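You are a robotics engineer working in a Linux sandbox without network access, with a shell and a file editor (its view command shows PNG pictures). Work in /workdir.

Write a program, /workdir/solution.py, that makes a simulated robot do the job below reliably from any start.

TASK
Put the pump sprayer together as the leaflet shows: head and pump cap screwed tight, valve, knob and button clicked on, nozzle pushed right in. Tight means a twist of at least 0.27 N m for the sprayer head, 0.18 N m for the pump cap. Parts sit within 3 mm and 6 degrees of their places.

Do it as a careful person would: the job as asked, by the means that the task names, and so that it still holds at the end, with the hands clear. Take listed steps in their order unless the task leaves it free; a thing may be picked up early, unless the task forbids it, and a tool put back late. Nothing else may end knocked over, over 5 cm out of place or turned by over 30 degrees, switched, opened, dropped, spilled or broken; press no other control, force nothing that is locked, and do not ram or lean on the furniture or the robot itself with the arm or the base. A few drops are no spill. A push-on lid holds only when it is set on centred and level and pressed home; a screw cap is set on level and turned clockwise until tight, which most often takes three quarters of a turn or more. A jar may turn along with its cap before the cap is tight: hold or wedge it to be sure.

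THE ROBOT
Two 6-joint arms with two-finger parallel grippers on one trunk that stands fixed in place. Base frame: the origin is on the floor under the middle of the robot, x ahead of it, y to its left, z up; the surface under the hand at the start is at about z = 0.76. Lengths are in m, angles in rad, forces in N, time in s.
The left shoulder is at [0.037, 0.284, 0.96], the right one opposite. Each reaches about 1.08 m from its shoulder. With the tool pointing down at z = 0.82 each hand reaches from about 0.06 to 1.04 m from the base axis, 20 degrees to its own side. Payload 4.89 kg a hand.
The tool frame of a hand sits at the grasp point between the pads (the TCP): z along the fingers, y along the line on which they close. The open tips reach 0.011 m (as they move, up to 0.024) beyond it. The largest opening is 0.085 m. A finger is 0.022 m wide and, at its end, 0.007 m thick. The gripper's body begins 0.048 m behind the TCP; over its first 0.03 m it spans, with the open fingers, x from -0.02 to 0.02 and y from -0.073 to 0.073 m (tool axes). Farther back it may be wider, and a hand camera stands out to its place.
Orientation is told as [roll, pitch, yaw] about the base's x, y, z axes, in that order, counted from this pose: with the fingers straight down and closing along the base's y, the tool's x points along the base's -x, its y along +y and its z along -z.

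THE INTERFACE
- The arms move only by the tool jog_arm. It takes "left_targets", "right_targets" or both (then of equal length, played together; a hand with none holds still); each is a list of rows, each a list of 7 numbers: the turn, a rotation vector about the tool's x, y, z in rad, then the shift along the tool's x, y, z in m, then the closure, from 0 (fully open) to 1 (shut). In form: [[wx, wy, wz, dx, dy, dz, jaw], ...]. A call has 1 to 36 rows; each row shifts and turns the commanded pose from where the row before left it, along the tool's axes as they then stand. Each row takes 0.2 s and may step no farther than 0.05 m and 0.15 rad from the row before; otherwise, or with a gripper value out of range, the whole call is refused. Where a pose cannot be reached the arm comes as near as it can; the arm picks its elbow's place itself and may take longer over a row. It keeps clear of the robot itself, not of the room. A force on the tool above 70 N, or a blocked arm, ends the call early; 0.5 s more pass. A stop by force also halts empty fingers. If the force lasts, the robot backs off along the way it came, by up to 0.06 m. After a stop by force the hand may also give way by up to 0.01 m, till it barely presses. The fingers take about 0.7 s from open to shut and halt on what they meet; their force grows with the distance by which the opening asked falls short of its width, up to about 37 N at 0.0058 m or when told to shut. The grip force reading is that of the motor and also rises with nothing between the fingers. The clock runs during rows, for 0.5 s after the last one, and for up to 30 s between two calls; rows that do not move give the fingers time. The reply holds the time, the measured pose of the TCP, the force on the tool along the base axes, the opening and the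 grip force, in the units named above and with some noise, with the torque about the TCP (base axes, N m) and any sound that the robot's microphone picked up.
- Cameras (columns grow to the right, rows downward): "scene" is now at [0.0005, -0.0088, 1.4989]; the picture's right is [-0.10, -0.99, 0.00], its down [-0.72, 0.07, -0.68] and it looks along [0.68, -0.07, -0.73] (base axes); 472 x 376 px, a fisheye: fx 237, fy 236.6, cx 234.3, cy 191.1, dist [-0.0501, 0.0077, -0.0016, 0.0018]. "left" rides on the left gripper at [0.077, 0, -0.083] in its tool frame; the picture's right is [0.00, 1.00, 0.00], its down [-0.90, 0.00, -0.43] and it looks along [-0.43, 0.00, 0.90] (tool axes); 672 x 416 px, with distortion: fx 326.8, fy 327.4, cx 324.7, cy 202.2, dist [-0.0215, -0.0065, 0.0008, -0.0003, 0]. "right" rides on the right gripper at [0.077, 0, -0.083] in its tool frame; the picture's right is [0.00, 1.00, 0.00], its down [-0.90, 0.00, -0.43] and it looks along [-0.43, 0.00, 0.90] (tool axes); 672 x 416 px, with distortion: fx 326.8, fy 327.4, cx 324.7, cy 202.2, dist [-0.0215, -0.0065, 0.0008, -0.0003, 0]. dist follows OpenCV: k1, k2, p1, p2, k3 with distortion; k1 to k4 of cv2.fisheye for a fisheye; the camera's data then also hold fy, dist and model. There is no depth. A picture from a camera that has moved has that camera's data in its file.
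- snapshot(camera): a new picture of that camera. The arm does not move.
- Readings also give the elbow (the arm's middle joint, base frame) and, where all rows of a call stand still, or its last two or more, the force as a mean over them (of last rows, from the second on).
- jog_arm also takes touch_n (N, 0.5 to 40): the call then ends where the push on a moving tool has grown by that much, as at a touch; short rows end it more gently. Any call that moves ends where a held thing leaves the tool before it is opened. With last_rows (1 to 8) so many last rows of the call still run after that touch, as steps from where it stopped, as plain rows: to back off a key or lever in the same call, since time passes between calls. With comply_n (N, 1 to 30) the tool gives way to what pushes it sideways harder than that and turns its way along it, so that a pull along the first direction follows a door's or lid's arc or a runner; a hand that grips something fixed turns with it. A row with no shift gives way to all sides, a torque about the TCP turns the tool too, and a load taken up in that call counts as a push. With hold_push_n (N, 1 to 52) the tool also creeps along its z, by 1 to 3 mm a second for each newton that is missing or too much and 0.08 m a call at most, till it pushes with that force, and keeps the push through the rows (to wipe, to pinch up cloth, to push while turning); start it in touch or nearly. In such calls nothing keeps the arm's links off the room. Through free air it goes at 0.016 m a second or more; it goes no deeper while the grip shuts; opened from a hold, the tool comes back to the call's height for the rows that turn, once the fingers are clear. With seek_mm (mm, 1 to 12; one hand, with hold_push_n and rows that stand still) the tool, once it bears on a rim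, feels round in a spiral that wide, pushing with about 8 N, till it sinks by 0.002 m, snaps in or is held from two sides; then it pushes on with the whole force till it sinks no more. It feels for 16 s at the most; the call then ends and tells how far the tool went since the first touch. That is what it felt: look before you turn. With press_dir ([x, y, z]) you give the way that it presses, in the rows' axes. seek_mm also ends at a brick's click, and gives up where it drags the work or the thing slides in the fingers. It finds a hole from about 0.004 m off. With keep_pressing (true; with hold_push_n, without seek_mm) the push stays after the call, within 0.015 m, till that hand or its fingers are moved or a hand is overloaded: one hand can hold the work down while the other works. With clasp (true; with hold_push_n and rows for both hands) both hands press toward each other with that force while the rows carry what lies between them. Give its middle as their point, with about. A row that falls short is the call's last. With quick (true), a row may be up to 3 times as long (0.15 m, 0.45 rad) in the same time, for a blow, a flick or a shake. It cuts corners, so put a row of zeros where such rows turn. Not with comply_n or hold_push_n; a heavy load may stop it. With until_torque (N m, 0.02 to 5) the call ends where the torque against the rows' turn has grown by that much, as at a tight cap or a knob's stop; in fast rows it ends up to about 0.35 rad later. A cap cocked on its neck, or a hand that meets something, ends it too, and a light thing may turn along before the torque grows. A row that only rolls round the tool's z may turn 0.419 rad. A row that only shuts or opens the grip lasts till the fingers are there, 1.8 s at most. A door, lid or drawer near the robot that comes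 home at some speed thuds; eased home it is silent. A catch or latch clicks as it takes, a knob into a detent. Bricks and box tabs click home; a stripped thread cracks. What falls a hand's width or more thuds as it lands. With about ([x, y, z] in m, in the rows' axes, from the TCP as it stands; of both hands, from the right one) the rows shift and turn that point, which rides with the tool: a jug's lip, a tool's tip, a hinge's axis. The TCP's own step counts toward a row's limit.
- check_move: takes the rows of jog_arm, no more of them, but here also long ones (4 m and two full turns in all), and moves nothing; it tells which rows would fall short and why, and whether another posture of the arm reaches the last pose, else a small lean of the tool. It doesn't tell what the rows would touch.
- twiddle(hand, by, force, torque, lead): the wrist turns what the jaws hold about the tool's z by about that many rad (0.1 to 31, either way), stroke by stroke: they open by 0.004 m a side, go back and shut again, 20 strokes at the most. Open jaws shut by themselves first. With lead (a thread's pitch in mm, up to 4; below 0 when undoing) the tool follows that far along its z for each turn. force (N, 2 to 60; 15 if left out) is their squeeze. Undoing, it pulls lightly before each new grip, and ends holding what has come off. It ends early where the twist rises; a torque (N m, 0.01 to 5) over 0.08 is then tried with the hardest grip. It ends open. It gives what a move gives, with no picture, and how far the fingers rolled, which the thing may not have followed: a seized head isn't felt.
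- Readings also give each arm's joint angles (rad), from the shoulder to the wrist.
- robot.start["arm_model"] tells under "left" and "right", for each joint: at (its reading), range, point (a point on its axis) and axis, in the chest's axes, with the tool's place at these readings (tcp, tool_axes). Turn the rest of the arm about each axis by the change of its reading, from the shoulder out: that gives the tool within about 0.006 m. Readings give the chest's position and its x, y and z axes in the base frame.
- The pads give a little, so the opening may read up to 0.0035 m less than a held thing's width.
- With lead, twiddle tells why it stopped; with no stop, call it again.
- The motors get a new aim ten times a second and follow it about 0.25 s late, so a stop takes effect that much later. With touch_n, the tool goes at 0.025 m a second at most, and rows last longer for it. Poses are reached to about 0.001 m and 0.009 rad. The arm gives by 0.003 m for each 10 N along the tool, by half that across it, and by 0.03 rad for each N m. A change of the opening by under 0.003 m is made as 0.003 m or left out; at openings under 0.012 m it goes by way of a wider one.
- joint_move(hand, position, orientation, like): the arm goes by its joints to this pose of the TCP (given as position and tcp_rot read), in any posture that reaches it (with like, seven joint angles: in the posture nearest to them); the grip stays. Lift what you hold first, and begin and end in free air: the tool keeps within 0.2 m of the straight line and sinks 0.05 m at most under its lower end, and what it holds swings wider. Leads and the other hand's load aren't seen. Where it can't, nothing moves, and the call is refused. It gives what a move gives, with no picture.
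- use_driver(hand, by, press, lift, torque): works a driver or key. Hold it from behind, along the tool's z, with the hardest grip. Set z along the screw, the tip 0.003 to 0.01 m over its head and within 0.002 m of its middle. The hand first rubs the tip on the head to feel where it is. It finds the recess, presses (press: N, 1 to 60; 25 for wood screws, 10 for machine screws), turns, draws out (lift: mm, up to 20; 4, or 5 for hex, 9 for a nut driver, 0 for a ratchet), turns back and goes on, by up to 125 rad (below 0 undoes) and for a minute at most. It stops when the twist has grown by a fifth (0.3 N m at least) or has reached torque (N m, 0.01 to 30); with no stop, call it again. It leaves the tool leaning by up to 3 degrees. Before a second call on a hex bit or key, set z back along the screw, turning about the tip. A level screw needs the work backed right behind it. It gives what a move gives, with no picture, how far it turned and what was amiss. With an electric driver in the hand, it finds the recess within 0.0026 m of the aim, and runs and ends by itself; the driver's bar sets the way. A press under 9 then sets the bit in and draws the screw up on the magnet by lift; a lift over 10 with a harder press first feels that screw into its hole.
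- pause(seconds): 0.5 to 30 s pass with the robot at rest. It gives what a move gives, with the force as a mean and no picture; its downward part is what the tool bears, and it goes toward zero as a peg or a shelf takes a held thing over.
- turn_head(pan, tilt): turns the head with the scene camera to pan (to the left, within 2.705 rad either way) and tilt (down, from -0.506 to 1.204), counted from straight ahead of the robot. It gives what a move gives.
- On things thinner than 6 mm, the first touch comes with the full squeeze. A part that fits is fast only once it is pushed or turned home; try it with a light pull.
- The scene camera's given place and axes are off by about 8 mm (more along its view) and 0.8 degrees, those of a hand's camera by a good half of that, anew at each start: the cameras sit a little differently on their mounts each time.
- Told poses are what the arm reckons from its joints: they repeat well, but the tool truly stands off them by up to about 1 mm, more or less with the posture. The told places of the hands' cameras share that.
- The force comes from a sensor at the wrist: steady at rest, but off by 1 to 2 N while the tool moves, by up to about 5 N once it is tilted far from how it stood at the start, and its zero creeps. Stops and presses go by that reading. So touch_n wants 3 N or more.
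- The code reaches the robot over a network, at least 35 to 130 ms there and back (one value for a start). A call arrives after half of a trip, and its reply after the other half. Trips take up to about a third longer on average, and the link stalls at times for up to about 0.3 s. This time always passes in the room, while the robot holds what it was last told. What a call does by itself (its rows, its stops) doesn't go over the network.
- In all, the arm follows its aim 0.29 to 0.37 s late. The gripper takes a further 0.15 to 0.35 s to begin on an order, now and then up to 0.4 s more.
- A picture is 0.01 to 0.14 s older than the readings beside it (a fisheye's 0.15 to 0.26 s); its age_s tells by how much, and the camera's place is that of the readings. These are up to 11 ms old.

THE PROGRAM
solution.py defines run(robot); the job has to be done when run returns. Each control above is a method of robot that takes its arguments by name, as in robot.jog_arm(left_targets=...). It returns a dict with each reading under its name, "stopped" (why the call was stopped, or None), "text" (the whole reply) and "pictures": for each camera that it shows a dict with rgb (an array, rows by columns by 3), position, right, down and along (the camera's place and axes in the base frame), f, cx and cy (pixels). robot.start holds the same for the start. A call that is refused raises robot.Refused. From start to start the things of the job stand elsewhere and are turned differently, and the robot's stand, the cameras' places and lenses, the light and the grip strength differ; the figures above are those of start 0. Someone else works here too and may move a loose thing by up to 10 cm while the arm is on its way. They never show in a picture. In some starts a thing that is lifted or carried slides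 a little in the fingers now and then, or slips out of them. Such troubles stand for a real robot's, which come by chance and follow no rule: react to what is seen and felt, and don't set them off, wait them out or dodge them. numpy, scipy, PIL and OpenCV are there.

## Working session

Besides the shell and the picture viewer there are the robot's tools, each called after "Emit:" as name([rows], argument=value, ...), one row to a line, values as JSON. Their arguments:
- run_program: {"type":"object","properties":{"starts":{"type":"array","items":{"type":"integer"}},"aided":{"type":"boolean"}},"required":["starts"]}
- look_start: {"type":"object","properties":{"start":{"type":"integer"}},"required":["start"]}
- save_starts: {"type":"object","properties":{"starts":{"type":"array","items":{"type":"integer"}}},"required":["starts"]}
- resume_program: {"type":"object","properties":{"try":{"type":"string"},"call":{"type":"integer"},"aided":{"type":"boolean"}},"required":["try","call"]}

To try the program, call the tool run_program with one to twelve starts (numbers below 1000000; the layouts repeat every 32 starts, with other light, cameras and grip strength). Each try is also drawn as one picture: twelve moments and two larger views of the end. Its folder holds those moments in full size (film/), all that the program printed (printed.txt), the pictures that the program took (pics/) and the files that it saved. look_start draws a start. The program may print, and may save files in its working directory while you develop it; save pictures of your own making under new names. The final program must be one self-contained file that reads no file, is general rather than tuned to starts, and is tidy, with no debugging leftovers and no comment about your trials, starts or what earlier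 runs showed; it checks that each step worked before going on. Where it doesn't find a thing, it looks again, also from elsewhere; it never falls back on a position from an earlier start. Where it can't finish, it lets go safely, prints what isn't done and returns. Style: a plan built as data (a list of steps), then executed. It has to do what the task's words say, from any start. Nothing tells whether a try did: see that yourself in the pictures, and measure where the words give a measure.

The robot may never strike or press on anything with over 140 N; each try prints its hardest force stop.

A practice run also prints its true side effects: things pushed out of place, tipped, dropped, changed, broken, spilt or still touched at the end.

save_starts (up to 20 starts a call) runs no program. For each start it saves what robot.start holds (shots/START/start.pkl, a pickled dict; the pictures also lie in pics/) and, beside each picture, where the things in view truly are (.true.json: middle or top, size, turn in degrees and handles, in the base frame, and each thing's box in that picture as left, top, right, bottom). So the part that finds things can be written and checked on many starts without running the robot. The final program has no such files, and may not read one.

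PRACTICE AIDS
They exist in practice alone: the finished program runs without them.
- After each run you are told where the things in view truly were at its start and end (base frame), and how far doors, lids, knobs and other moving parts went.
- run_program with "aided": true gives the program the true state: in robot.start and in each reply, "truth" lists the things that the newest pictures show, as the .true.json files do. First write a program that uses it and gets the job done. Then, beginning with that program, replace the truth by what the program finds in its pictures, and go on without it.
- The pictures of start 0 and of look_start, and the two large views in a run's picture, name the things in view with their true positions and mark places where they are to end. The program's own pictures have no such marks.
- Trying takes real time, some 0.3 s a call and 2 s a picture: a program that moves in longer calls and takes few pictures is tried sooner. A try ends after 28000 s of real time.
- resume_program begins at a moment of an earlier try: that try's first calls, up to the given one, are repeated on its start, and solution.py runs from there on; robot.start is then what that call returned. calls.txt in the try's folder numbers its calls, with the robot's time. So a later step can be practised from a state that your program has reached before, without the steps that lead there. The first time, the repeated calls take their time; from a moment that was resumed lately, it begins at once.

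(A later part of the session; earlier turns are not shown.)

View /tmp/m.png

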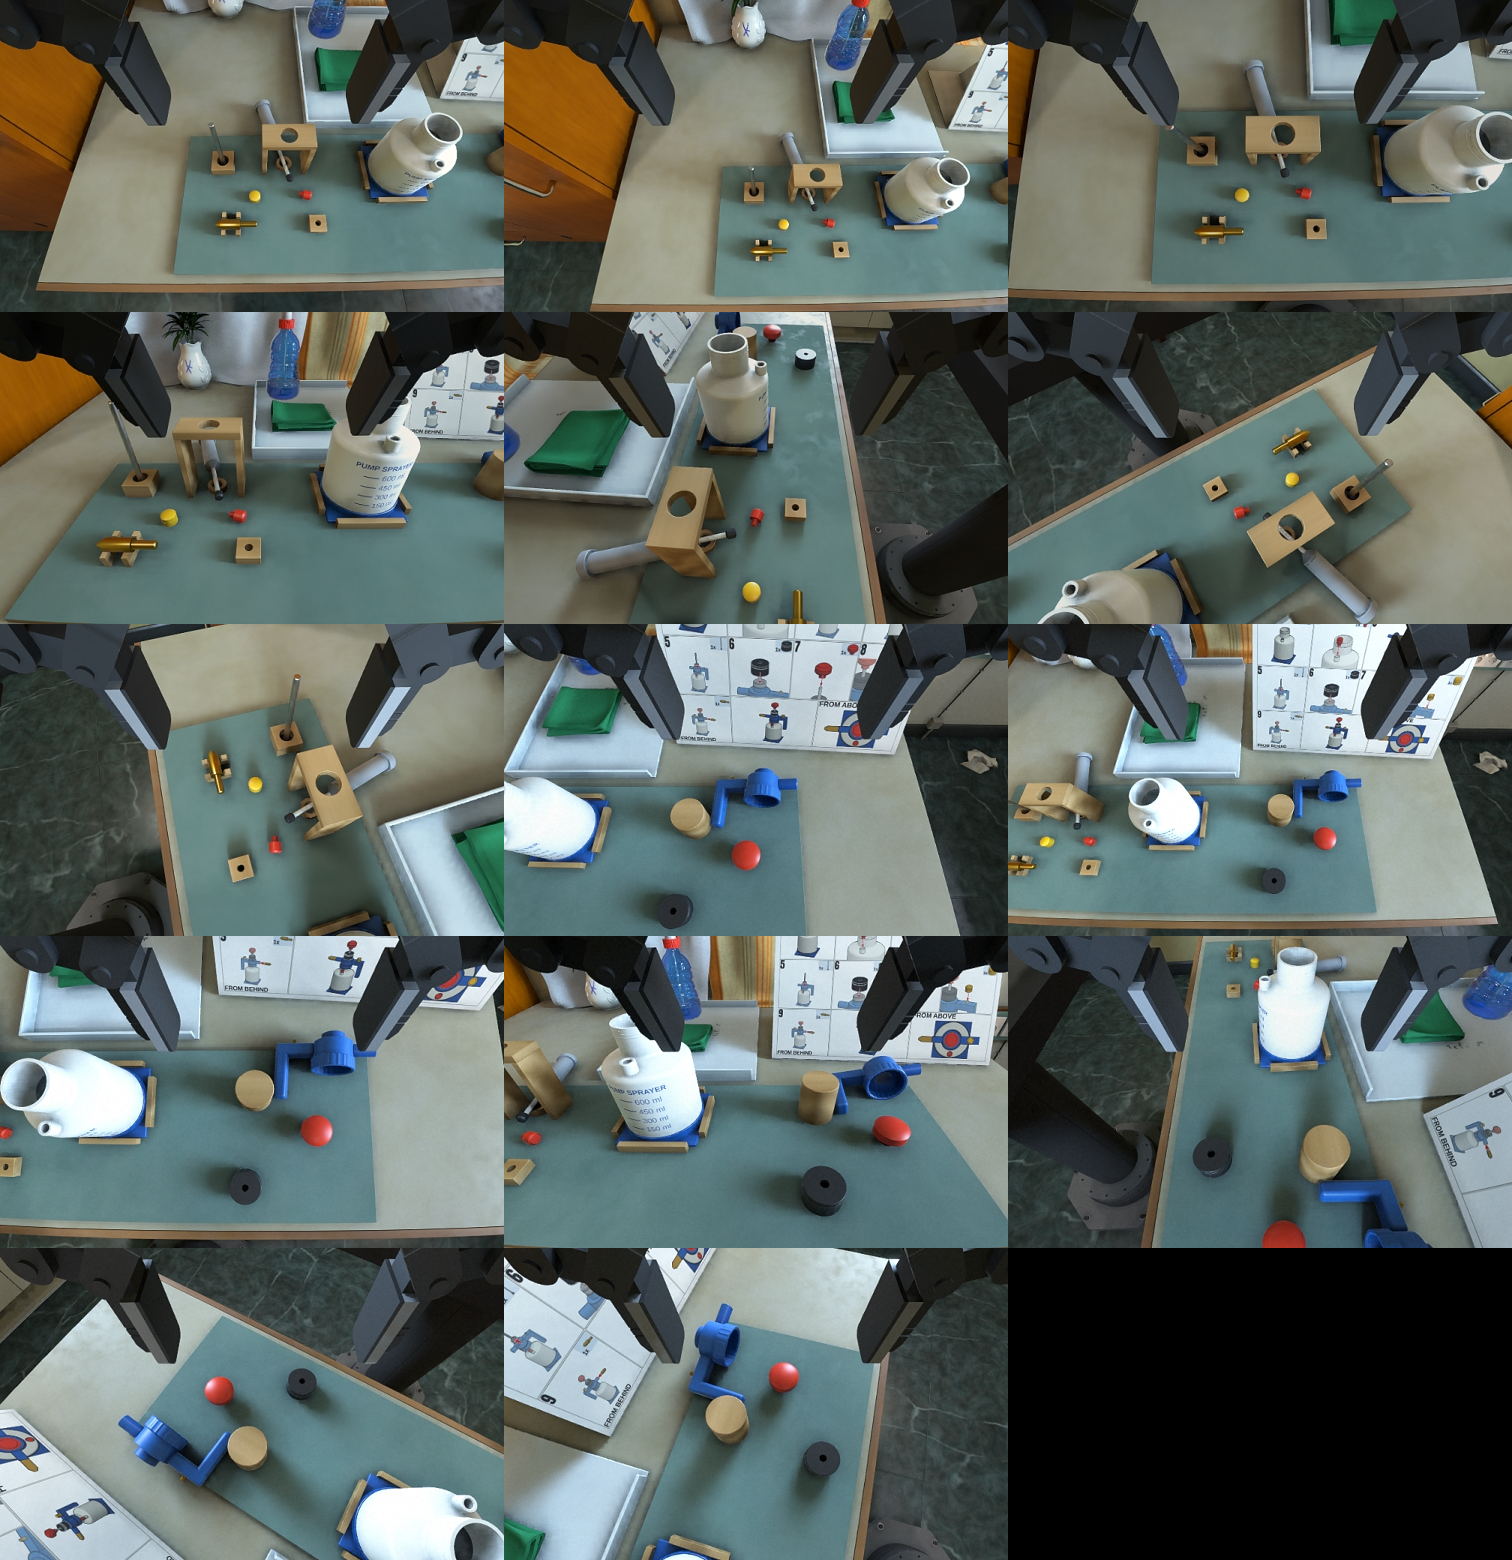

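Emit:
run_program(starts=[33,34,35,36,37,38,39,40,41,42,44,45], aided=true)

```text
start 33: the program ran to its end; ended at 50 s after 26 calls; force stops 0; side effects: none; picture: runs/010_start33/film.png
truly, at the start (base frame, m): pump barrel middle [0.703, -0.021, 0.78], turned -49.0 degrees; piston rod middle [0.695, 0.41, 0.835], turned -90.0 degrees; spray nozzle middle [0.584, 0.382, 0.786], turned 180.0 degrees; relief valve middle [0.666, 0.242, 0.776], turned 83.0 degrees; sprayer head middle [0.719, -0.193, 0.794], turned -115.0 degrees; pump cap middle [0.631, -0.016, 0.78], turned 57.0 degrees; pump knob middle [0.612, -0.207, 0.783], turned 150.0 degrees; thumb button middle [0.668, 0.368, 0.775], turned -58.0 degrees; sprayer leaflet middle [0.913, -0.249, 0.893], turned -89.0 degrees; sprayer tank middle [0.68, 0.1, 0.84], turned -90.0 degrees; sprayer board middle [0.635, 0.1, 0.816], turned -90.0 degrees
truly, at the end (base frame, m): pump barrel middle [0.703, -0.021, 0.78], turned -49.0 degrees; piston rod middle [0.695, 0.41, 0.835], turned -90.0 degrees; spray nozzle middle [0.584, 0.382, 0.786], turned 180.0 degrees; relief valve middle [0.666, 0.242, 0.776], turned 83.0 degrees; sprayer head middle [0.719, -0.193, 0.794], turned -115.0 degrees; pump cap middle [0.631, -0.016, 0.78], turned 57.0 degrees; pump knob middle [0.612, -0.207, 0.783], turned 150.0 degrees; thumb button middle [0.668, 0.368, 0.775], turned -58.0 degrees; sprayer tank middle [0.68, 0.1, 0.84], turned -90.0 degrees; sprayer board middle [0.635, 0.1, 0.816], turned -90.0 degrees; sprayer leaflet middle [0.913, -0.249, 0.893], turned -89.0 degrees; microfibre cloth middle [0.928, 0.149, 0.775], its own corners [[0.872, 0.212, 0.768], [0.869, 0.203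, 0.774], [0.861, 0.201, 0.78], [0.877, 0.212, 0.785]], 28% lying open
1.02 [638. 100. 768.] 0.0 12 cpu 0.884922878

start 34: the program ran to its end; ended at 50 s after 26 calls; force stops 0; side effects: none; picture: runs/010_start34/film.png
truly, at the start (base frame, m): pump barrel middle [0.625, -0.095, 0.78], turned -32.0 degrees; piston rod middle [0.745, 0.21, 0.835], turned -90.0 degrees; spray nozzle middle [0.634, 0.182, 0.786], turned 180.0 degrees; relief valve middle [0.624, 0.009, 0.776], turned -36.0 degrees; sprayer head middle [0.723, -0.395, 0.794], turned -179.0 degrees; pump cap middle [0.585, -0.309, 0.78], turned 92.0 degrees; pump knob middle [0.605, -0.441, 0.783], turned -144.0 degrees; thumb button middle [0.682, 0.121, 0.775], turned 87.0 degrees; sprayer tank middle [0.73, -0.1, 0.84], turned -90.0 degrees; sprayer board middle [0.685, -0.1, 0.816], turned -90.0 degrees; sprayer leaflet middle [0.948, -0.47, 0.893], turned -88.0 degrees
truly, at the end (base frame, m): pump barrel middle [0.625, -0.095, 0.78], turned -32.0 degrees; piston rod middle [0.745, 0.21, 0.835], turned -90.0 degrees; spray nozzle middle [0.634, 0.182, 0.786], turned 180.0 degrees; relief valve middle [0.624, 0.009, 0.776], turned -36.0 degrees; sprayer head middle [0.723, -0.395, 0.794], turned -179.0 degrees; pump cap middle [0.585, -0.309, 0.78], turned 92.0 degrees; pump knob middle [0.605, -0.441, 0.783], turned -144.0 degrees; thumb button middle [0.682, 0.121, 0.775], turned 87.0 degrees; sprayer tank middle [0.73, -0.1, 0.84], turned -90.0 degrees; sprayer board middle [0.685, -0.1, 0.816], turned -90.0 degrees; sprayer leaflet middle [0.948, -0.47, 0.893], turned -88.0 degrees
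1.0 [ 682. -112.  768.] 0.0 12 cpu 0.811204598

start 35: the program ran to its end; ended at 50 s after 26 calls; force stops 0; side effects: none; picture: runs/010_start35/film.png
truly, at the start (base frame, m): pump barrel middle [0.612, 0.071, 0.784], turned -136.0 degrees; piston rod middle [0.645, 0.26, 0.835], turned -90.0 degrees; spray nozzle middle [0.534, 0.232, 0.786], turned 180.0 degrees; relief valve middle [0.59, 0.129, 0.776], turned 141.0 degrees; sprayer head middle [0.632, -0.355, 0.794], turned 145.0 degrees; pump cap middle [0.525, -0.146, 0.78], turned 119.0 degrees; pump knob middle [0.51, -0.258, 0.783], turned -2.0 degrees; thumb button middle [0.563, 0.167, 0.775], turned 29.0 degrees; sprayer tank middle [0.63, -0.05, 0.84], turned -90.0 degrees; sprayer board middle [0.585, -0.05, 0.816], turned -90.0 degrees; sprayer leaflet middle [0.88, -0.413, 0.893], turned -93.0 degrees
truly, at the end (base frame, m): pump barrel middle [0.612, 0.071, 0.784], turned -136.0 degrees; piston rod middle [0.645, 0.26, 0.835], turned -90.0 degrees; spray nozzle middle [0.534, 0.232, 0.786], turned 180.0 degrees; relief valve middle [0.59, 0.129, 0.776], turned 141.0 degrees; sprayer head middle [0.632, -0.355, 0.794], turned 145.0 degrees; pump cap middle [0.525, -0.146, 0.78], turned 119.0 degrees; pump knob middle [0.51, -0.258, 0.783], turned -2.0 degrees; thumb button middle [0.563, 0.167, 0.775], turned 29.0 degrees; sprayer tank middle [0.63, -0.05, 0.84], turned -90.0 degrees; sprayer board middle [0.585, -0.05, 0.816], turned -90.0 degrees; sprayer leaflet middle [0.88, -0.413, 0.893], turned -93.0 degrees; microfibre cloth middle [0.878, -0.001, 0.775], its own corners [[0.822, 0.062, 0.768], [0.819, 0.053, 0.774], [0.811, 0.051, 0.78], [0.827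, 0.062, 0.785]], 28% lying open
0.86 [586. -48. 768.] 0.0 12 cpu 0.8454684570000001

start 36: the program ran to its end; ended at 49 s after 26 calls; force stops 0; side effects: none; picture: runs/010_start36/film.png
truly, at the start (base frame, m): pump barrel middle [0.638, 0.123, 0.78], turned 98.0 degrees; piston rod middle [0.745, 0.31, 0.835], turned -90.0 degrees; spray nozzle middle [0.633, 0.282, 0.786], turned -180.0 degrees; relief valve middle [0.688, 0.171, 0.776], turned -74.0 degrees; sprayer head middle [0.74, -0.222, 0.815], turned -90.0 degrees; pump cap middle [0.589, -0.14, 0.78], turned 7.0 degrees; pump knob middle [0.647, -0.281, 0.783], turned 61.0 degrees; thumb button middle [0.601, 0.174, 0.775], turned -139.0 degrees; sprayer tank middle [0.73, 0.0, 0.84], turned -90.0 degrees; sprayer board middle [0.685, 0.0, 0.816], turned -90.0 degrees
truly, at the end (base frame, m): pump barrel middle [0.638, 0.123, 0.78], turned 98.0 degrees; piston rod middle [0.745, 0.31, 0.835], turned -90.0 degrees; spray nozzle middle [0.633, 0.282, 0.786], turned -180.0 degrees; relief valve middle [0.688, 0.171, 0.776], turned -74.0 degrees; sprayer head middle [0.74, -0.222, 0.815], turned -90.0 degrees; pump cap middle [0.589, -0.14, 0.78], turned 7.0 degrees; pump knob middle [0.647, -0.281, 0.783], turned 61.0 degrees; thumb button middle [0.601, 0.174, 0.775], turned -139.0 degrees; sprayer tank middle [0.73, 0.0, 0.84], turned -90.0 degrees; sprayer board middle [0.685, 0.0, 0.816], turned -90.0 degrees; sprayer leaflet middle [0.962, -0.366, 0.893], turned -94.0 degrees; microfibre cloth middle [0.978, 0.049, 0.775], its own corners [[0.922, 0.112, 0.768], [0.919, 0.103, 0.774], [0.911, 0.101, 0.78], [0.927, 0.113, 0.785]], 28% lying open
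0.93 [686.   0. 768.] 0.0 12 cpu 0.840878509

start 37: the program ran to its end; ended at 47 s after 24 calls; force stops 0; side effects: none; picture: runs/010_start37/film.png
truly, at the start (base frame, m): pump barrel middle [0.689, 0.466, 0.78], turned 71.0 degrees; piston rod middle [0.795, 0.41, 0.835], turned -90.0 degrees; spray nozzle middle [0.683, 0.382, 0.786], turned -180.0 degrees; relief valve middle [0.666, 0.212, 0.776], turned -113.0 degrees; sprayer head middle [0.792, -0.211, 0.794], turned 73.0 degrees; pump cap middle [0.745, -0.068, 0.78], turned 97.0 degrees; pump knob middle [0.612, -0.118, 0.783], turned -62.0 degrees; thumb button middle [0.655, 0.28, 0.775], turned 77.0 degrees
truly, at the end (base frame, m): pump barrel middle [0.689, 0.466, 0.78], turned 71.0 degrees; piston rod middle [0.795, 0.41, 0.835], turned -90.0 degrees; spray nozzle middle [0.683, 0.382, 0.786], turned -180.0 degrees; relief valve middle [0.666, 0.212, 0.776], turned -113.0 degrees; sprayer head middle [0.792, -0.211, 0.794], turned 73.0 degrees; pump cap middle [0.745, -0.068, 0.78], turned 97.0 degrees; pump knob middle [0.612, -0.118, 0.783], turned -62.0 degrees; thumb button middle [0.655, 0.28, 0.775], turned 77.0 degrees; sprayer tank middle [0.78, 0.1, 0.84], turned -90.0 degrees; sprayer board middle [0.735, 0.1, 0.816], turned -90.0 degrees; sprayer leaflet middle [1.016, -0.261, 0.893], turned -95.0 degrees; microfibre cloth middle [1.028, 0.149, 0.775], its own corners [[0.972, 0.212, 0.768], [0.969, 0.203, 0.774], [0.961, 0.201, 0.78], [0.977, 0.213, 0.785]], 28% lying open
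0.84 [738. 104. 768.] 0.0 11 cpu 0.7586214130000001

start 38: the program ran to its end; ended at 49 s after 26 calls; force stops 0; side effects: none; picture: runs/010_start38/film.png
truly, at the start (base frame, m): pump barrel middle [0.747, 0.358, 0.781], turned 171.0 degrees; piston rod middle [0.695, 0.31, 0.835], turned -90.0 degrees; spray nozzle middle [0.584, 0.282, 0.786], turned 180.0 degrees; relief valve middle [0.646, 0.169, 0.776], turned -79.0 degrees; sprayer head middle [0.742, -0.219, 0.794], turned 101.0 degrees; pump cap middle [0.583, -0.101, 0.78], turned 113.0 degrees; pump knob middle [0.521, -0.206, 0.783], turned 152.0 degrees; thumb button middle [0.539, 0.244, 0.775], turned -175.0 degrees; sprayer tank middle [0.68, 0.0, 0.84], turned -90.0 degrees; sprayer board middle [0.635, 0.0, 0.816], turned -90.0 degrees; sprayer leaflet middle [0.952, -0.375, 0.893], turned -90.0 degrees
truly, at the end (base frame, m): pump barrel middle [0.747, 0.358, 0.781], turned 171.0 degrees; piston rod middle [0.695, 0.31, 0.835], turned -90.0 degrees; spray nozzle middle [0.584, 0.282, 0.786], turned 180.0 degrees; relief valve middle [0.646, 0.169, 0.776], turned -79.0 degrees; sprayer head middle [0.742, -0.219, 0.794], turned 101.0 degrees; pump cap middle [0.583, -0.101, 0.78], turned 113.0 degrees; pump knob middle [0.521, -0.206, 0.783], turned 152.0 degrees; thumb button middle [0.539, 0.244, 0.775], turned -175.0 degrees; sprayer tank middle [0.68, 0.0, 0.84], turned -90.0 degrees; sprayer board middle [0.635, 0.0, 0.816], turned -90.0 degrees; sprayer leaflet middle [0.952, -0.375, 0.893], turned -90.0 degrees; microfibre cloth middle [0.928, 0.049, 0.775], its own corners [[0.872, 0.112, 0.768], [0.869, 0.103, 0.774], [0.861, 0.101, 0.78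], [0.877, 0.112, 0.785]], 28% lying open
0.79 [642.   0. 768.] 0.0 12 cpu 0.832712836

start 39: the program ran to its end; ended at 49 s after 26 calls; force stops 0; side effects: none; picture: runs/010_start39/film.png
truly, at the start (base frame, m): pump barrel middle [0.652, 0.1, 0.78], turned 97.0 degrees; piston rod middle [0.695, 0.31, 0.835], turned -90.0 degrees; spray nozzle middle [0.584, 0.282, 0.786], turned 180.0 degrees; relief valve middle [0.628, 0.161, 0.776], turned -25.0 degrees; sprayer head middle [0.676, -0.138, 0.794], turned 6.0 degrees; pump cap middle [0.514, -0.072, 0.78], turned 155.0 degrees; pump knob middle [0.523, -0.222, 0.783], turned 106.0 degrees; thumb button middle [0.521, 0.188, 0.775], turned -38.0 degrees; sprayer tank middle [0.68, 0.0, 0.84], turned -90.0 degrees; sprayer board middle [0.635, 0.0, 0.816], turned -90.0 degrees
truly, at the end (base frame, m): pump barrel middle [0.652, 0.1, 0.78], turned 97.0 degrees; piston rod middle [0.695, 0.31, 0.835], turned -90.0 degrees; spray nozzle middle [0.584, 0.282, 0.786], turned 180.0 degrees; relief valve middle [0.628, 0.161, 0.776], turned -25.0 degrees; sprayer head middle [0.676, -0.138, 0.794], turned 6.0 degrees; pump cap middle [0.514, -0.072, 0.78], turned 155.0 degrees; pump knob middle [0.523, -0.222, 0.783], turned 106.0 degrees; thumb button middle [0.521, 0.188, 0.775], turned -38.0 degrees; sprayer tank middle [0.68, 0.0, 0.84], turned -90.0 degrees; sprayer board middle [0.635, 0.0, 0.816], turned -90.0 degrees; sprayer leaflet middle [0.919, -0.363, 0.893], turned -93.0 degrees
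0.86 [634.  -4. 768.] 0.0 12 cpu 0.852622788

start 40: the program ran to its end; ended at 49 s after 26 calls; force stops 0; side effects: none; picture: runs/010_start40/film.png
truly, at the start (base frame, m): pump barrel middle [0.517, 0.006, 0.78], turned 2.0 degrees; piston rod middle [0.695, 0.21, 0.835], turned -90.0 degrees; spray nozzle middle [0.583, 0.182, 0.786], turned -180.0 degrees; relief valve middle [0.606, -0.002, 0.776], turned 22.0 degrees; sprayer head middle [0.741, -0.369, 0.793], turned 0.0 degrees; pump cap middle [0.556, -0.239, 0.78], turned -54.0 degrees; pump knob middle [0.622, -0.41, 0.783], turned 144.0 degrees; thumb button middle [0.541, 0.134, 0.775], turned -45.0 degrees; sprayer tank middle [0.68, -0.1, 0.84], turned -90.0 degrees; sprayer board middle [0.635, -0.1, 0.816], turned -90.0 degrees; sprayer leaflet middle [0.9, -0.46, 0.893], turned -90.0 degrees
truly, at the end (base frame, m): pump barrel middle [0.517, 0.006, 0.78], turned 2.0 degrees; piston rod middle [0.695, 0.21, 0.835], turned -90.0 degrees; spray nozzle middle [0.583, 0.182, 0.786], turned -180.0 degrees; relief valve middle [0.606, -0.002, 0.776], turned 22.0 degrees; sprayer head middle [0.741, -0.369, 0.793], turned 0.0 degrees; pump cap middle [0.556, -0.239, 0.78], turned -54.0 degrees; pump knob middle [0.622, -0.41, 0.783], turned 144.0 degrees; thumb button middle [0.541, 0.134, 0.775], turned -45.0 degrees; sprayer tank middle [0.68, -0.1, 0.84], turned -90.0 degrees; sprayer board middle [0.635, -0.1, 0.816], turned -90.0 degrees; sprayer leaflet middle [0.9, -0.46, 0.893], turned -90.0 degrees; microfibre cloth middle [0.928, -0.051, 0.775], its own corners [[0.872, 0.012, 0.768], [0.869, 0.003, 0.774], [0.861, 0.001, 0.78], [0.877, 0.013,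 0.785]], 28% lying open
0.98 [ 638. -100.  768.] 0.0 12 cpu 0.8099733150000001

start 41: the program ran to its end; ended at 49 s after 26 calls; force stops 0; side effects: none; picture: runs/010_start41/film.png
truly, at the start (base frame, m): pump barrel middle [0.615, 0.211, 0.78], turned 28.0 degrees; piston rod middle [0.795, 0.31, 0.835], turned -90.0 degrees; spray nozzle middle [0.684, 0.282, 0.786], turned 180.0 degrees; relief valve middle [0.675, 0.1, 0.776], turned -58.0 degrees; sprayer head middle [0.819, -0.301, 0.794], turned 100.0 degrees; pump cap middle [0.698, -0.101, 0.78], turned -69.0 degrees; pump knob middle [0.741, -0.3, 0.783], turned 135.0 degrees; thumb button middle [0.721, 0.198, 0.775], turned 47.0 degrees; sprayer tank middle [0.78, 0.0, 0.84], turned -90.0 degrees; sprayer board middle [0.735, 0.0, 0.816], turned -90.0 degrees
truly, at the end (base frame, m): pump barrel middle [0.615, 0.211, 0.78], turned 28.0 degrees; piston rod middle [0.795, 0.31, 0.835], turned -90.0 degrees; spray nozzle middle [0.684, 0.282, 0.786], turned 180.0 degrees; relief valve middle [0.675, 0.1, 0.776], turned -58.0 degrees; sprayer head middle [0.819, -0.301, 0.794], turned 100.0 degrees; pump cap middle [0.698, -0.101, 0.78], turned -69.0 degrees; pump knob middle [0.741, -0.3, 0.783], turned 135.0 degrees; thumb button middle [0.721, 0.198, 0.775], turned 47.0 degrees; sprayer tank middle [0.78, 0.0, 0.84], turned -90.0 degrees; sprayer board middle [0.735, 0.0, 0.816], turned -90.0 degrees; sprayer leaflet middle [1.015, -0.365, 0.893], turned -88.0 degrees
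0.9 [734.  -4. 768.] 0.0 12 cpu 0.865948466

start 42: the program ran to its end; ended at 47 s after 22 calls; force stops 0; side effects: none; picture: runs/010_start42/film.png
truly, at the start (base frame, m): pump barrel middle [0.671, 0.093, 0.78], turned -6.0 degrees; piston rod middle [0.845, 0.26, 0.835], turned -90.0 degrees; spray nozzle middle [0.733, 0.232, 0.786], turned -180.0 degrees; relief valve middle [0.755, 0.061, 0.776], turned -33.0 degrees; sprayer head middle [0.894, -0.312, 0.794], turned -142.0 degrees; pump cap middle [0.761, -0.225, 0.78], turned 61.0 degrees; pump knob middle [0.679, -0.251, 0.783], turned 121.0 degrees; thumb button middle [0.712, 0.153, 0.775], turned -136.0 degrees
truly, at the end (base frame, m): pump barrel middle [0.671, 0.093, 0.78], turned -6.0 degrees; piston rod middle [0.845, 0.26, 0.835], turned -90.0 degrees; spray nozzle middle [0.733, 0.232, 0.786], turned -180.0 degrees; relief valve middle [0.755, 0.061, 0.776], turned -33.0 degrees; sprayer head middle [0.894, -0.312, 0.794], turned -142.0 degrees; pump cap middle [0.761, -0.225, 0.78], turned 61.0 degrees; pump knob middle [0.679, -0.251, 0.783], turned 121.0 degrees; thumb button middle [0.712, 0.153, 0.775], turned -136.0 degrees; sprayer tank middle [0.83, -0.05, 0.84], turned -90.0 degrees; sprayer board middle [0.785, -0.05, 0.816], turned -90.0 degrees; sprayer leaflet middle [1.05, -0.41, 0.893], turned -90.0 degrees
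0.89 [786. -52. 768.] 0.0 10 cpu 0.7322827359999999

start 44: the program ran to its end; ended at 50 s after 26 calls; force stops 0; side effects: none; picture: runs/010_start44/film.png
truly, at the start (base frame, m): pump barrel middle [0.604, 0.009, 0.78], turned -166.0 degrees; piston rod middle [0.745, 0.31, 0.835], turned -90.0 degrees; spray nozzle middle [0.634, 0.282, 0.786], turned 180.0 degrees; relief valve middle [0.6, 0.129, 0.776], turned 38.0 degrees; sprayer head middle [0.786, -0.279, 0.794], turned -38.0 degrees; pump cap middle [0.739, -0.131, 0.78], turned 65.0 degrees; pump knob middle [0.614, -0.185, 0.783], turned -28.0 degrees; thumb button middle [0.671, 0.243, 0.775], turned -161.0 degrees; sprayer tank middle [0.73, 0.0, 0.84], turned -90.0 degrees; sprayer board middle [0.685, 0.0, 0.816], turned -90.0 degrees
truly, at the end (base frame, m): pump barrel middle [0.604, 0.009, 0.78], turned -166.0 degrees; piston rod middle [0.745, 0.31, 0.835], turned -90.0 degrees; spray nozzle middle [0.634, 0.282, 0.786], turned 180.0 degrees; relief valve middle [0.6, 0.129, 0.776], turned 38.0 degrees; sprayer head middle [0.786, -0.279, 0.794], turned -38.0 degrees; pump cap middle [0.739, -0.131, 0.78], turned 65.0 degrees; pump knob middle [0.614, -0.185, 0.783], turned -28.0 degrees; thumb button middle [0.671, 0.243, 0.775], turned -161.0 degrees; sprayer tank middle [0.73, 0.0, 0.84], turned -90.0 degrees; sprayer board middle [0.685, 0.0, 0.816], turned -90.0 degrees; sprayer leaflet middle [0.994, -0.365, 0.893], turned -91.0 degrees
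0.83 [686.  -4. 768.] 0.0 12 cpu 0.8291374949999999

start 45: the program ran to its end; ended at 50 s after 26 calls; force stops 0; side effects: none; picture: runs/010_start45/film.png
truly, at the start (base frame, m): pump barrel middle [0.586, 0.282, 0.78], turned 87.0 degrees; piston rod middle [0.745, 0.36, 0.835], turned -90.0 degrees; spray nozzle middle [0.633, 0.332, 0.786], turned -180.0 degrees; relief valve middle [0.666, 0.149, 0.776], turned -32.0 degrees; sprayer head middle [0.74, -0.172, 0.815], turned -90.0 degrees; pump cap middle [0.596, -0.073, 0.78], turned -114.0 degrees; pump knob middle [0.666, -0.133, 0.783], turned -151.0 degrees; thumb button middle [0.55, 0.216, 0.771], turned -55.0 degrees; sprayer tank middle [0.73, 0.05, 0.84], turned -90.0 degrees; sprayer board middle [0.685, 0.05, 0.816], turned -90.0 degrees
truly, at the end (base frame, m): pump barrel middle [0.586, 0.282, 0.78], turned 87.0 degrees; piston rod middle [0.745, 0.36, 0.835], turned -90.0 degrees; spray nozzle middle [0.633, 0.332, 0.786], turned -180.0 degrees; relief valve middle [0.666, 0.149, 0.776], turned -32.0 degrees; sprayer head middle [0.74, -0.172, 0.815], turned -90.0 degrees; pump cap middle [0.596, -0.073, 0.78], turned -114.0 degrees; pump knob middle [0.666, -0.133, 0.783], turned -151.0 degrees; thumb button middle [0.55, 0.216, 0.771], turned -55.0 degrees; sprayer tank middle [0.73, 0.05, 0.84], turned -90.0 degrees; sprayer board middle [0.685, 0.05, 0.816], turned -90.0 degrees; sprayer leaflet middle [0.987, -0.302, 0.893], turned -89.0 degrees
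0.9 [686.  48. 768.] 0.0 12 cpu 0.840845359
```

```bash
df -h /workdir | tail -1; du -sh /workdir/runs
```

```text
/dev/vda        252G  2.2G   79G   3% /
502M	/workdir/runs
```

Emit:
run_program(starts=[46,47,48,49,50,52,53,56,58,59,62,63], aided=true)

```text
start 46: the program ran to its end; ended at 49 s after 26 calls; force stops 0; side effects: none; picture: runs/011_start46/film.png
truly, at the start (base frame, m): pump barrel middle [0.82, 0.177, 0.78], turned 124.0 degrees; piston rod middle [0.795, 0.36, 0.835], turned -90.0 degrees; spray nozzle middle [0.684, 0.332, 0.786], turned 180.0 degrees; relief valve middle [0.655, 0.153, 0.776], turned -109.0 degrees; sprayer head middle [0.767, -0.093, 0.79], turned -103.0 degrees; pump cap middle [0.677, -0.071, 0.78], turned 8.0 degrees; pump knob middle [0.726, -0.224, 0.783], turned -7.0 degrees; thumb button middle [0.602, 0.188, 0.769], turned 90.0 degrees; sprayer tank middle [0.78, 0.05, 0.84], turned -90.0 degrees; sprayer board middle [0.735, 0.05, 0.816], turned -90.0 degrees
truly, at the end (base frame, m): pump barrel middle [0.82, 0.177, 0.78], turned 124.0 degrees; piston rod middle [0.795, 0.36, 0.835], turned -90.0 degrees; spray nozzle middle [0.684, 0.332, 0.786], turned 180.0 degrees; relief valve middle [0.655, 0.153, 0.776], turned -109.0 degrees; sprayer head middle [0.767, -0.093, 0.79], turned -103.0 degrees; pump cap middle [0.677, -0.071, 0.78], turned 8.0 degrees; pump knob middle [0.726, -0.224, 0.783], turned -7.0 degrees; thumb button middle [0.602, 0.188, 0.769], turned 90.0 degrees; sprayer tank middle [0.78, 0.05, 0.84], turned -90.0 degrees; sprayer board middle [0.735, 0.05, 0.816], turned -90.0 degrees; sprayer leaflet middle [1.045, -0.306, 0.893], turned -87.0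 degrees
0.93 [734.  48. 768.] 0.0 12 cpu 0.6071038630000001

start 47: the program ran to its end; ended at 47 s after 26 calls; force stops 0; side effects: none; picture: runs/011_start47/film.png
truly, at the start (base frame, m): pump barrel middle [0.463, 0.235, 0.78], turned 17.0 degrees; piston rod middle [0.645, 0.26, 0.835], turned -90.0 degrees; spray nozzle middle [0.534, 0.232, 0.786], turned 180.0 degrees; relief valve middle [0.604, 0.111, 0.776], turned -88.0 degrees; sprayer head middle [0.663, -0.214, 0.79], turned -75.0 degrees; pump cap middle [0.467, -0.162, 0.78], turned 121.0 degrees; pump knob middle [0.525, -0.266, 0.783], turned 176.0 degrees; thumb button middle [0.573, 0.203, 0.775], turned 161.0 degrees; sprayer tank middle [0.63, -0.05, 0.84], turned -90.0 degrees; sprayer leaflet middle [0.859, -0.411, 0.893], turned -89.0 degrees; sprayer board middle [0.585, -0.05, 0.816], turned -90.0 degrees
truly, at the end (base frame, m): pump barrel middle [0.463, 0.235, 0.78], turned 17.0 degrees; piston rod middle [0.645, 0.26, 0.835], turned -90.0 degrees; spray nozzle middle [0.534, 0.232, 0.786], turned 180.0 degrees; relief valve middle [0.604, 0.111, 0.776], turned -88.0 degrees; sprayer head middle [0.663, -0.214, 0.79], turned -75.0 degrees; pump cap middle [0.467, -0.162, 0.78], turned 121.0 degrees; pump knob middle [0.525, -0.266, 0.783], turned 176.0 degrees; thumb button middle [0.573, 0.203, 0.775], turned 161.0 degrees; sprayer tank middle [0.63, -0.05, 0.84], turned -90.0 degrees; sprayer board middle [0.585, -0.05, 0.816], turned -90.0 degrees; sprayer leaflet middle [0.859, -0.411, 0.893], turned -89.0 degrees; microfibre cloth middle [0.878, -0.001, 0.775], its own corners [[0.822, 0.062, 0.768], [0.819, 0.053, 0.774], [0.811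, 0.051, 0.78], [0.827, 0.062, 0.785]], 28% lying open
0.86 [586. -48. 768.] 0.0 12 cpu 0.592625249

start 48: the program ran to its end; ended at 48 s after 26 calls; force stops 0; side effects: none; picture: runs/011_start48/film.png
truly, at the start (base frame, m): pump barrel middle [0.594, -0.233, 0.78], turned 136.0 degrees; piston rod middle [0.645, 0.26, 0.835], turned -90.0 degrees; spray nozzle middle [0.534, 0.232, 0.786], turned 180.0 degrees; relief valve middle [0.566, 0.081, 0.776], turned 20.0 degrees; sprayer head middle [0.68, -0.329, 0.793], turned 15.0 degrees; pump cap middle [0.534, -0.239, 0.78], turned 40.0 degrees; pump knob middle [0.448, -0.263, 0.777], turned 83.0 degrees; thumb button middle [0.566, 0.145, 0.775], turned -14.0 degrees; sprayer leaflet middle [0.872, -0.401, 0.893], turned -91.0 degrees; sprayer tank middle [0.63, -0.05, 0.84], turned -90.0 degrees; sprayer board middle [0.585, -0.05, 0.816], turned -90.0 degrees
truly, at the end (base frame, m): pump barrel middle [0.594, -0.233, 0.78], turned 136.0 degrees; piston rod middle [0.645, 0.26, 0.835], turned -90.0 degrees; spray nozzle middle [0.534, 0.232, 0.786], turned 180.0 degrees; relief valve middle [0.566, 0.081, 0.776], turned 20.0 degrees; sprayer head middle [0.68, -0.329, 0.793], turned 15.0 degrees; pump cap middle [0.534, -0.239, 0.78], turned 40.0 degrees; pump knob middle [0.448, -0.263, 0.777], turned 83.0 degrees; thumb button middle [0.566, 0.145, 0.775], turned -14.0 degrees; sprayer tank middle [0.63, -0.05, 0.84], turned -90.0 degrees; sprayer board middle [0.585, -0.05, 0.816], turned -90.0 degrees; sprayer leaflet middle [0.872, -0.401, 0.893], turned -91.0 degrees; microfibre cloth middle [0.878, -0.001, 0.775], its own corners [[0.822, 0.062, 0.768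], [0.819, 0.053, 0.774], [0.811, 0.051, 0.78], [0.827, 0.062, 0.785]], 28% lying open
0.82 [586. -48. 768.] 0.0 12 cpu 0.604961171

start 49: the program ran to its end; ended at 46 s after 22 calls; force stops 0; side effects: none; picture: runs/011_start49/film.png
truly, at the start (base frame, m): pump barrel middle [0.699, 0.106, 0.78], turned 95.0 degrees; piston rod middle [0.845, 0.36, 0.835], turned -90.0 degrees; spray nozzle middle [0.734, 0.332, 0.786], turned 180.0 degrees; relief valve middle [0.825, 0.149, 0.776], turned -58.0 degrees; sprayer head middle [0.848, -0.104, 0.79], turned -60.0 degrees; pump cap middle [0.748, -0.049, 0.78], turned 85.0 degrees; pump knob middle [0.686, -0.242, 0.783], turned -17.0 degrees; thumb button middle [0.846, 0.307, 0.775], turned 56.0 degrees; sprayer tank middle [0.83, 0.05, 0.84], turned -90.0 degrees; sprayer board middle [0.785, 0.05, 0.816], turned -90.0 degrees; sprayer leaflet middle [1.04, -0.318, 0.893], turned -91.0 degrees
truly, at the end (base frame, m): pump barrel middle [0.699, 0.106, 0.78], turned 95.0 degrees; piston rod middle [0.845, 0.36, 0.835], turned -90.0 degrees; spray nozzle middle [0.734, 0.332, 0.786], turned 180.0 degrees; relief valve middle [0.825, 0.149, 0.776], turned -58.0 degrees; sprayer head middle [0.848, -0.104, 0.79], turned -60.0 degrees; pump cap middle [0.748, -0.049, 0.78], turned 85.0 degrees; pump knob middle [0.686, -0.242, 0.783], turned -17.0 degrees; sprayer tank middle [0.83, 0.05, 0.84], turned -90.0 degrees; sprayer board middle [0.785, 0.05, 0.816], turned -90.0 degrees; sprayer leaflet middle [1.04, -0.318, 0.893], turned -91.0 degrees
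0.89 [782.  48. 768.] 0.0 10 cpu 0.544727621

start 50: the program ran to its end; ended at 48 s after 26 calls; force stops 0; side effects: none; picture: runs/011_start50/film.png
truly, at the start (base frame, m): pump barrel middle [0.589, -0.018, 0.785], turned -69.0 degrees; piston rod middle [0.695, 0.26, 0.835], turned -90.0 degrees; spray nozzle middle [0.584, 0.232, 0.786], turned 180.0 degrees; relief valve middle [0.631, 0.115, 0.776], turned 174.0 degrees; sprayer head middle [0.69, -0.272, 0.815], turned -90.0 degrees; pump cap middle [0.613, -0.263, 0.78], turned 163.0 degrees; pump knob middle [0.63, -0.395, 0.783], turned -4.0 degrees; thumb button middle [0.542, 0.165, 0.775], turned -82.0 degrees; sprayer tank middle [0.68, -0.05, 0.84], turned -90.0 degrees; sprayer board middle [0.635, -0.05, 0.816], turned -90.0 degrees; sprayer leaflet middle [0.958, -0.41, 0.893], turned -85.0 degrees
truly, at the end (base frame, m): pump barrel middle [0.589, -0.018, 0.785], turned -69.0 degrees; piston rod middle [0.695, 0.26, 0.835], turned -90.0 degrees; spray nozzle middle [0.584, 0.232, 0.786], turned 180.0 degrees; relief valve middle [0.631, 0.115, 0.776], turned 174.0 degrees; sprayer head middle [0.69, -0.272, 0.815], turned -90.0 degrees; pump cap middle [0.613, -0.263, 0.78], turned 163.0 degrees; pump knob middle [0.63, -0.395, 0.783], turned -4.0 degrees; thumb button middle [0.542, 0.165, 0.775], turned -82.0 degrees; sprayer tank middle [0.68, -0.05, 0.84], turned -90.0 degrees; sprayer board middle [0.635, -0.05, 0.816], turned -90.0 degrees; sprayer leaflet middle [0.958, -0.41, 0.893], turned -85.0 degrees; microfibre cloth middle [0.928, -0.001, 0.775], its own corners [[0.872, 0.062, 0.768], [0.869, 0.053, 0.774], [0.861, 0.051, 0.78], [0.877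, 0.062, 0.785]], 28% lying open
0.83 [638. -52. 768.] 0.0 12 cpu 0.6430603840000001

start 52: the program ran to its end; ended at 49 s after 26 calls; force stops 0; side effects: none; picture: runs/011_start52/film.png
truly, at the start (base frame, m): pump barrel middle [0.583, -0.117, 0.78], turned -137.0 degrees; piston rod middle [0.695, 0.26, 0.835], turned -90.0 degrees; spray nozzle middle [0.584, 0.232, 0.786], turned 180.0 degrees; relief valve middle [0.552, 0.08, 0.776], turned -52.0 degrees; sprayer head middle [0.69, -0.272, 0.815], turned -90.0 degrees; pump cap middle [0.502, -0.147, 0.778], turned -64.0 degrees; pump knob middle [0.614, -0.348, 0.783], turned -84.0 degrees; thumb button middle [0.543, 0.124, 0.775], turned 162.0 degrees; sprayer tank middle [0.68, -0.05, 0.84], turned -90.0 degrees; sprayer board middle [0.635, -0.05, 0.816], turned -90.0 degrees; sprayer leaflet middle [0.919, -0.415, 0.893], turned -97.0 degrees
truly, at the end (base frame, m): pump barrel middle [0.583, -0.117, 0.78], turned -137.0 degrees; piston rod middle [0.695, 0.26, 0.835], turned -90.0 degrees; spray nozzle middle [0.584, 0.232, 0.786], turned 180.0 degrees; relief valve middle [0.552, 0.08, 0.776], turned -52.0 degrees; sprayer head middle [0.69, -0.272, 0.815], turned -90.0 degrees; pump cap middle [0.502, -0.147, 0.778], turned -64.0 degrees; pump knob middle [0.614, -0.348, 0.783], turned -84.0 degrees; thumb button middle [0.543, 0.124, 0.775], turned 162.0 degrees; sprayer tank middle [0.68, -0.05, 0.84], turned -90.0 degrees; sprayer board middle [0.635, -0.05, 0.816], turned -90.0 degrees; sprayer leaflet middle [0.919, -0.415, 0.893], turned -97.0 degrees
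0.97 [630. -56. 768.] 0.0 12 cpu 0.6445007759999999

start 53: the program ran to its end; ended at 45 s after 22 calls; force stops 0; side effects: none; picture: runs/011_start53/film.png
truly, at the start (base frame, m): pump barrel middle [0.707, -0.133, 0.78], turned -163.0 degrees; piston rod middle [0.845, 0.21, 0.835], turned -90.0 degrees; spray nozzle middle [0.734, 0.182, 0.786], turned 180.0 degrees; relief valve middle [0.799, 0.004, 0.776], turned -123.0 degrees; sprayer head middle [0.86, -0.425, 0.794], turned -85.0 degrees; pump cap middle [0.759, -0.317, 0.78], turned -108.0 degrees; pump knob middle [0.718, -0.428, 0.783], turned 85.0 degrees; thumb button middle [0.776, 0.086, 0.775], turned 47.0 degrees
truly, at the end (base frame, m): pump barrel middle [0.707, -0.133, 0.78], turned -163.0 degrees; piston rod middle [0.845, 0.21, 0.835], turned -90.0 degrees; spray nozzle middle [0.734, 0.182, 0.786], turned 180.0 degrees; relief valve middle [0.799, 0.004, 0.776], turned -123.0 degrees; sprayer head middle [0.86, -0.425, 0.794], turned -85.0 degrees; pump cap middle [0.759, -0.317, 0.78], turned -108.0 degrees; pump knob middle [0.718, -0.428, 0.783], turned 85.0 degrees; thumb button middle [0.776, 0.086, 0.775], turned 47.0 degrees; sprayer tank middle [0.83, -0.1, 0.84], turned -90.0 degrees; sprayer board middle [0.785, -0.1, 0.816], turned -90.0 degrees; sprayer leaflet middle [1.069, -0.465, 0.893], turned -93.0 degrees; microfibre cloth middle [1.078, -0.051, 0.775], its own corners [[1.022, 0.012, 0.768], [1.019, 0.003, 0.774], [1.011, 0.001, 0.78], [1.027, 0.012, 0.785]], 28% lying open
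0.98 [ 786. -100.  768.] 0.0 10 cpu 0.589991014

start 56: the program ran to its end; ended at 49 s after 26 calls; force stops 0; side effects: none; picture: runs/011_start56/film.png
truly, at the start (base frame, m): pump barrel middle [0.859, 0.223, 0.78], turned 167.0 degrees; piston rod middle [0.795, 0.26, 0.835], turned -90.0 degrees; spray nozzle middle [0.684, 0.232, 0.786], turned 180.0 degrees; relief valve middle [0.731, 0.052, 0.776], turned 175.0 degrees; sprayer head middle [0.767, -0.35, 0.794], turned 115.0 degrees; pump cap middle [0.675, -0.105, 0.78], turned -2.0 degrees; pump knob middle [0.649, -0.323, 0.783], turned -78.0 degrees; thumb button middle [0.712, 0.137, 0.775], turned 76.0 degrees; sprayer tank middle [0.78, -0.05, 0.84], turned -90.0 degrees; sprayer board middle [0.735, -0.05, 0.816], turned -90.0 degrees
truly, at the end (base frame, m): pump barrel middle [0.859, 0.223, 0.78], turned 167.0 degrees; piston rod middle [0.795, 0.26, 0.835], turned -90.0 degrees; spray nozzle middle [0.684, 0.232, 0.786], turned 180.0 degrees; relief valve middle [0.731, 0.052, 0.776], turned 175.0 degrees; sprayer head middle [0.767, -0.35, 0.794], turned 115.0 degrees; pump cap middle [0.675, -0.105, 0.78], turned -2.0 degrees; pump knob middle [0.649, -0.323, 0.783], turned -78.0 degrees; thumb button middle [0.712, 0.137, 0.775], turned 76.0 degrees; sprayer tank middle [0.78, -0.05, 0.84], turned -90.0 degrees; sprayer board middle [0.735, -0.05, 0.816], turned -90.0 degrees; sprayer leaflet middle [1.062, -0.414, 0.893], turned -81.0 degrees
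0.97 [730. -56. 768.] 0.0 12 cpu 0.6105583960000001

start 58: the program ran to its end; ended at 49 s after 26 calls; force stops 0; side effects: none; picture: runs/011_start58/film.png
truly, at the start (base frame, m): pump barrel middle [0.628, 0.118, 0.78], turned 8.0 degrees; piston rod middle [0.795, 0.36, 0.835], turned -90.0 degrees; spray nozzle middle [0.683, 0.332, 0.786], turned -180.0 degrees; relief valve middle [0.801, 0.149, 0.776], turned 49.0 degrees; sprayer head middle [0.813, -0.21, 0.795], turned 33.0 degrees; pump cap middle [0.604, -0.079, 0.778], turned 38.0 degrees; pump knob middle [0.612, -0.193, 0.783], turned 47.0 degrees; thumb button middle [0.649, 0.245, 0.775], turned 106.0 degrees; sprayer tank middle [0.78, 0.05, 0.84], turned -90.0 degrees; sprayer board middle [0.735, 0.05, 0.816], turned -90.0 degrees
truly, at the end (base frame, m): pump barrel middle [0.628, 0.118, 0.78], turned 8.0 degrees; piston rod middle [0.795, 0.36, 0.835], turned -90.0 degrees; spray nozzle middle [0.683, 0.332, 0.786], turned -180.0 degrees; relief valve middle [0.801, 0.149, 0.776], turned 49.0 degrees; sprayer head middle [0.813, -0.21, 0.795], turned 33.0 degrees; pump cap middle [0.604, -0.079, 0.778], turned 38.0 degrees; pump knob middle [0.612, -0.193, 0.783], turned 47.0 degrees; thumb button middle [0.649, 0.245, 0.775], turned 106.0 degrees; sprayer tank middle [0.78, 0.05, 0.84], turned -90.0 degrees; sprayer board middle [0.735, 0.05, 0.816], turned -90.0 degrees; sprayer leaflet middle [1.005, -0.325, 0.893], turned -92.0 degrees
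0.78 [730.  48. 768.] 0.0 12 cpu 0.5928413109999999

start 59: the program ran to its end; ended at 49 s after 26 calls; force stops 0; side effects: none; picture: runs/011_start59/film.png
truly, at the start (base frame, m): pump barrel middle [0.639, 0.372, 0.78], turned -47.0 degrees; piston rod middle [0.795, 0.36, 0.835], turned -90.0 degrees; spray nozzle middle [0.684, 0.332, 0.786], turned 180.0 degrees; relief valve middle [0.77, 0.184, 0.776], turned -105.0 degrees; sprayer head middle [0.8, -0.063, 0.795], turned -21.0 degrees; pump cap middle [0.617, -0.029, 0.78], turned -30.0 degrees; pump knob middle [0.656, -0.122, 0.783], turned -122.0 degrees; thumb button middle [0.723, 0.253, 0.775], turned 180.0 degrees; sprayer tank middle [0.78, 0.05, 0.84], turned -90.0 degrees; sprayer board middle [0.735, 0.05, 0.816], turned -90.0 degrees
truly, at the end (base frame, m): pump barrel middle [0.639, 0.372, 0.78], turned -47.0 degrees; piston rod middle [0.795, 0.36, 0.835], turned -90.0 degrees; spray nozzle middle [0.684, 0.332, 0.786], turned 180.0 degrees; relief valve middle [0.77, 0.184, 0.776], turned -105.0 degrees; sprayer head middle [0.8, -0.063, 0.795], turned -21.0 degrees; pump cap middle [0.617, -0.029, 0.78], turned -30.0 degrees; pump knob middle [0.656, -0.122, 0.783], turned -122.0 degrees; thumb button middle [0.723, 0.253, 0.775], turned 180.0 degrees; sprayer tank middle [0.78, 0.05, 0.84], turned -90.0 degrees; sprayer board middle [0.735, 0.05, 0.816], turned -90.0 degrees; sprayer leaflet middle [1.025, -0.315, 0.893], turned -91.0 degrees
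0.89 [734.  48. 768.] 0.0 12 cpu 0.5858324319999999

start 62: the program ran to its end; ended at 49 s after 26 calls; force stops 0; side effects: none; picture: runs/011_start62/film.png
truly, at the start (base frame, m): pump barrel middle [0.718, 0.359, 0.78], turned 79.0 degrees; piston rod middle [0.745, 0.31, 0.835], turned -90.0 degrees; spray nozzle middle [0.634, 0.282, 0.786], turned 180.0 degrees; relief valve middle [0.646, 0.115, 0.776], turned 51.0 degrees; sprayer head middle [0.779, -0.301, 0.794], turned 104.0 degrees; pump cap middle [0.742, -0.135, 0.78], turned -51.0 degrees; pump knob middle [0.668, -0.324, 0.783], turned 20.0 degrees; thumb button middle [0.695, 0.234, 0.775], turned -143.0 degrees; sprayer tank middle [0.73, 0.0, 0.84], turned -90.0 degrees; sprayer board middle [0.685, 0.0, 0.816], turned -90.0 degrees; sprayer leaflet middle [0.967, -0.355, 0.893], turned -93.0 degrees
truly, at the end (base frame, m): pump barrel middle [0.718, 0.359, 0.78], turned 79.0 degrees; piston rod middle [0.745, 0.31, 0.835], turned -90.0 degrees; spray nozzle middle [0.634, 0.282, 0.786], turned 180.0 degrees; relief valve middle [0.646, 0.115, 0.776], turned 51.0 degrees; sprayer head middle [0.779, -0.301, 0.794], turned 104.0 degrees; pump cap middle [0.742, -0.135, 0.78], turned -51.0 degrees; pump knob middle [0.668, -0.324, 0.783], turned 20.0 degrees; thumb button middle [0.695, 0.234, 0.775], turned -143.0 degrees; sprayer tank middle [0.73, 0.0, 0.84], turned -90.0 degrees; sprayer board middle [0.685, 0.0, 0.816], turned -90.0 degrees; sprayer leaflet middle [0.967, -0.355, 0.893], turned -93.0 degrees; microfibre cloth middle [0.978, 0.049, 0.775], its own corners [[0.922, 0.112, 0.768], [0.919, 0.103, 0.774], [0.911, 0.101, 0.78], [0.927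, 0.112, 0.785]], 28% lying open
0.85 [690.   0. 768.] 0.0 12 cpu 0.5820513890000001

start 63: the program ran to its end; ended at 49 s after 26 calls; force stops 0; side effects: none; picture: runs/011_start63/film.png
truly, at the start (base frame, m): pump barrel middle [0.543, -0.052, 0.781], turned -103.0 degrees; piston rod middle [0.695, 0.26, 0.835], turned -90.0 degrees; spray nozzle middle [0.584, 0.232, 0.786], turned 180.0 degrees; relief valve middle [0.544, 0.062, 0.776], turned -59.0 degrees; sprayer head middle [0.651, -0.389, 0.794], turned 169.0 degrees; pump cap middle [0.604, -0.195, 0.78], turned 107.0 degrees; pump knob middle [0.517, -0.235, 0.783], turned 158.0 degrees; thumb button middle [0.622, 0.137, 0.775], turned 102.0 degrees; sprayer tank middle [0.68, -0.05, 0.84], turned -90.0 degrees; sprayer board middle [0.635, -0.05, 0.816], turned -90.0 degrees; sprayer leaflet middle [0.903, -0.408, 0.893], turned -87.0 degrees
truly, at the end (base frame, m): pump barrel middle [0.543, -0.052, 0.781], turned -103.0 degrees; piston rod middle [0.695, 0.26, 0.835], turned -90.0 degrees; spray nozzle middle [0.584, 0.232, 0.786], turned 180.0 degrees; relief valve middle [0.544, 0.062, 0.776], turned -59.0 degrees; sprayer head middle [0.651, -0.389, 0.794], turned 169.0 degrees; pump cap middle [0.604, -0.195, 0.78], turned 107.0 degrees; pump knob middle [0.517, -0.235, 0.783], turned 158.0 degrees; thumb button middle [0.622, 0.137, 0.775], turned 102.0 degrees; sprayer tank middle [0.68, -0.05, 0.84], turned -90.0 degrees; sprayer board middle [0.635, -0.05, 0.816], turned -90.0 degrees; sprayer leaflet middle [0.903, -0.408, 0.893], turned -87.0 degrees
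0.85 [630. -52. 768.] 0.0 12 cpu 0.594725832
```

```bash
cd /workdir; ls runs
```

```text
002_start1
004_start0
005_start0
006_start4
007_start4
008_start4
009_start32
009_start43
010_start33
010_start34
010_start35
010_start36
010_start37
010_start38
010_start39
010_start40
010_start41
010_start42
010_start44
010_start45
011_start46
011_start47
011_start48
011_start49
011_start50
011_start52
011_start53
011_start56
011_start58
011_start59
011_start62
011_start63
```

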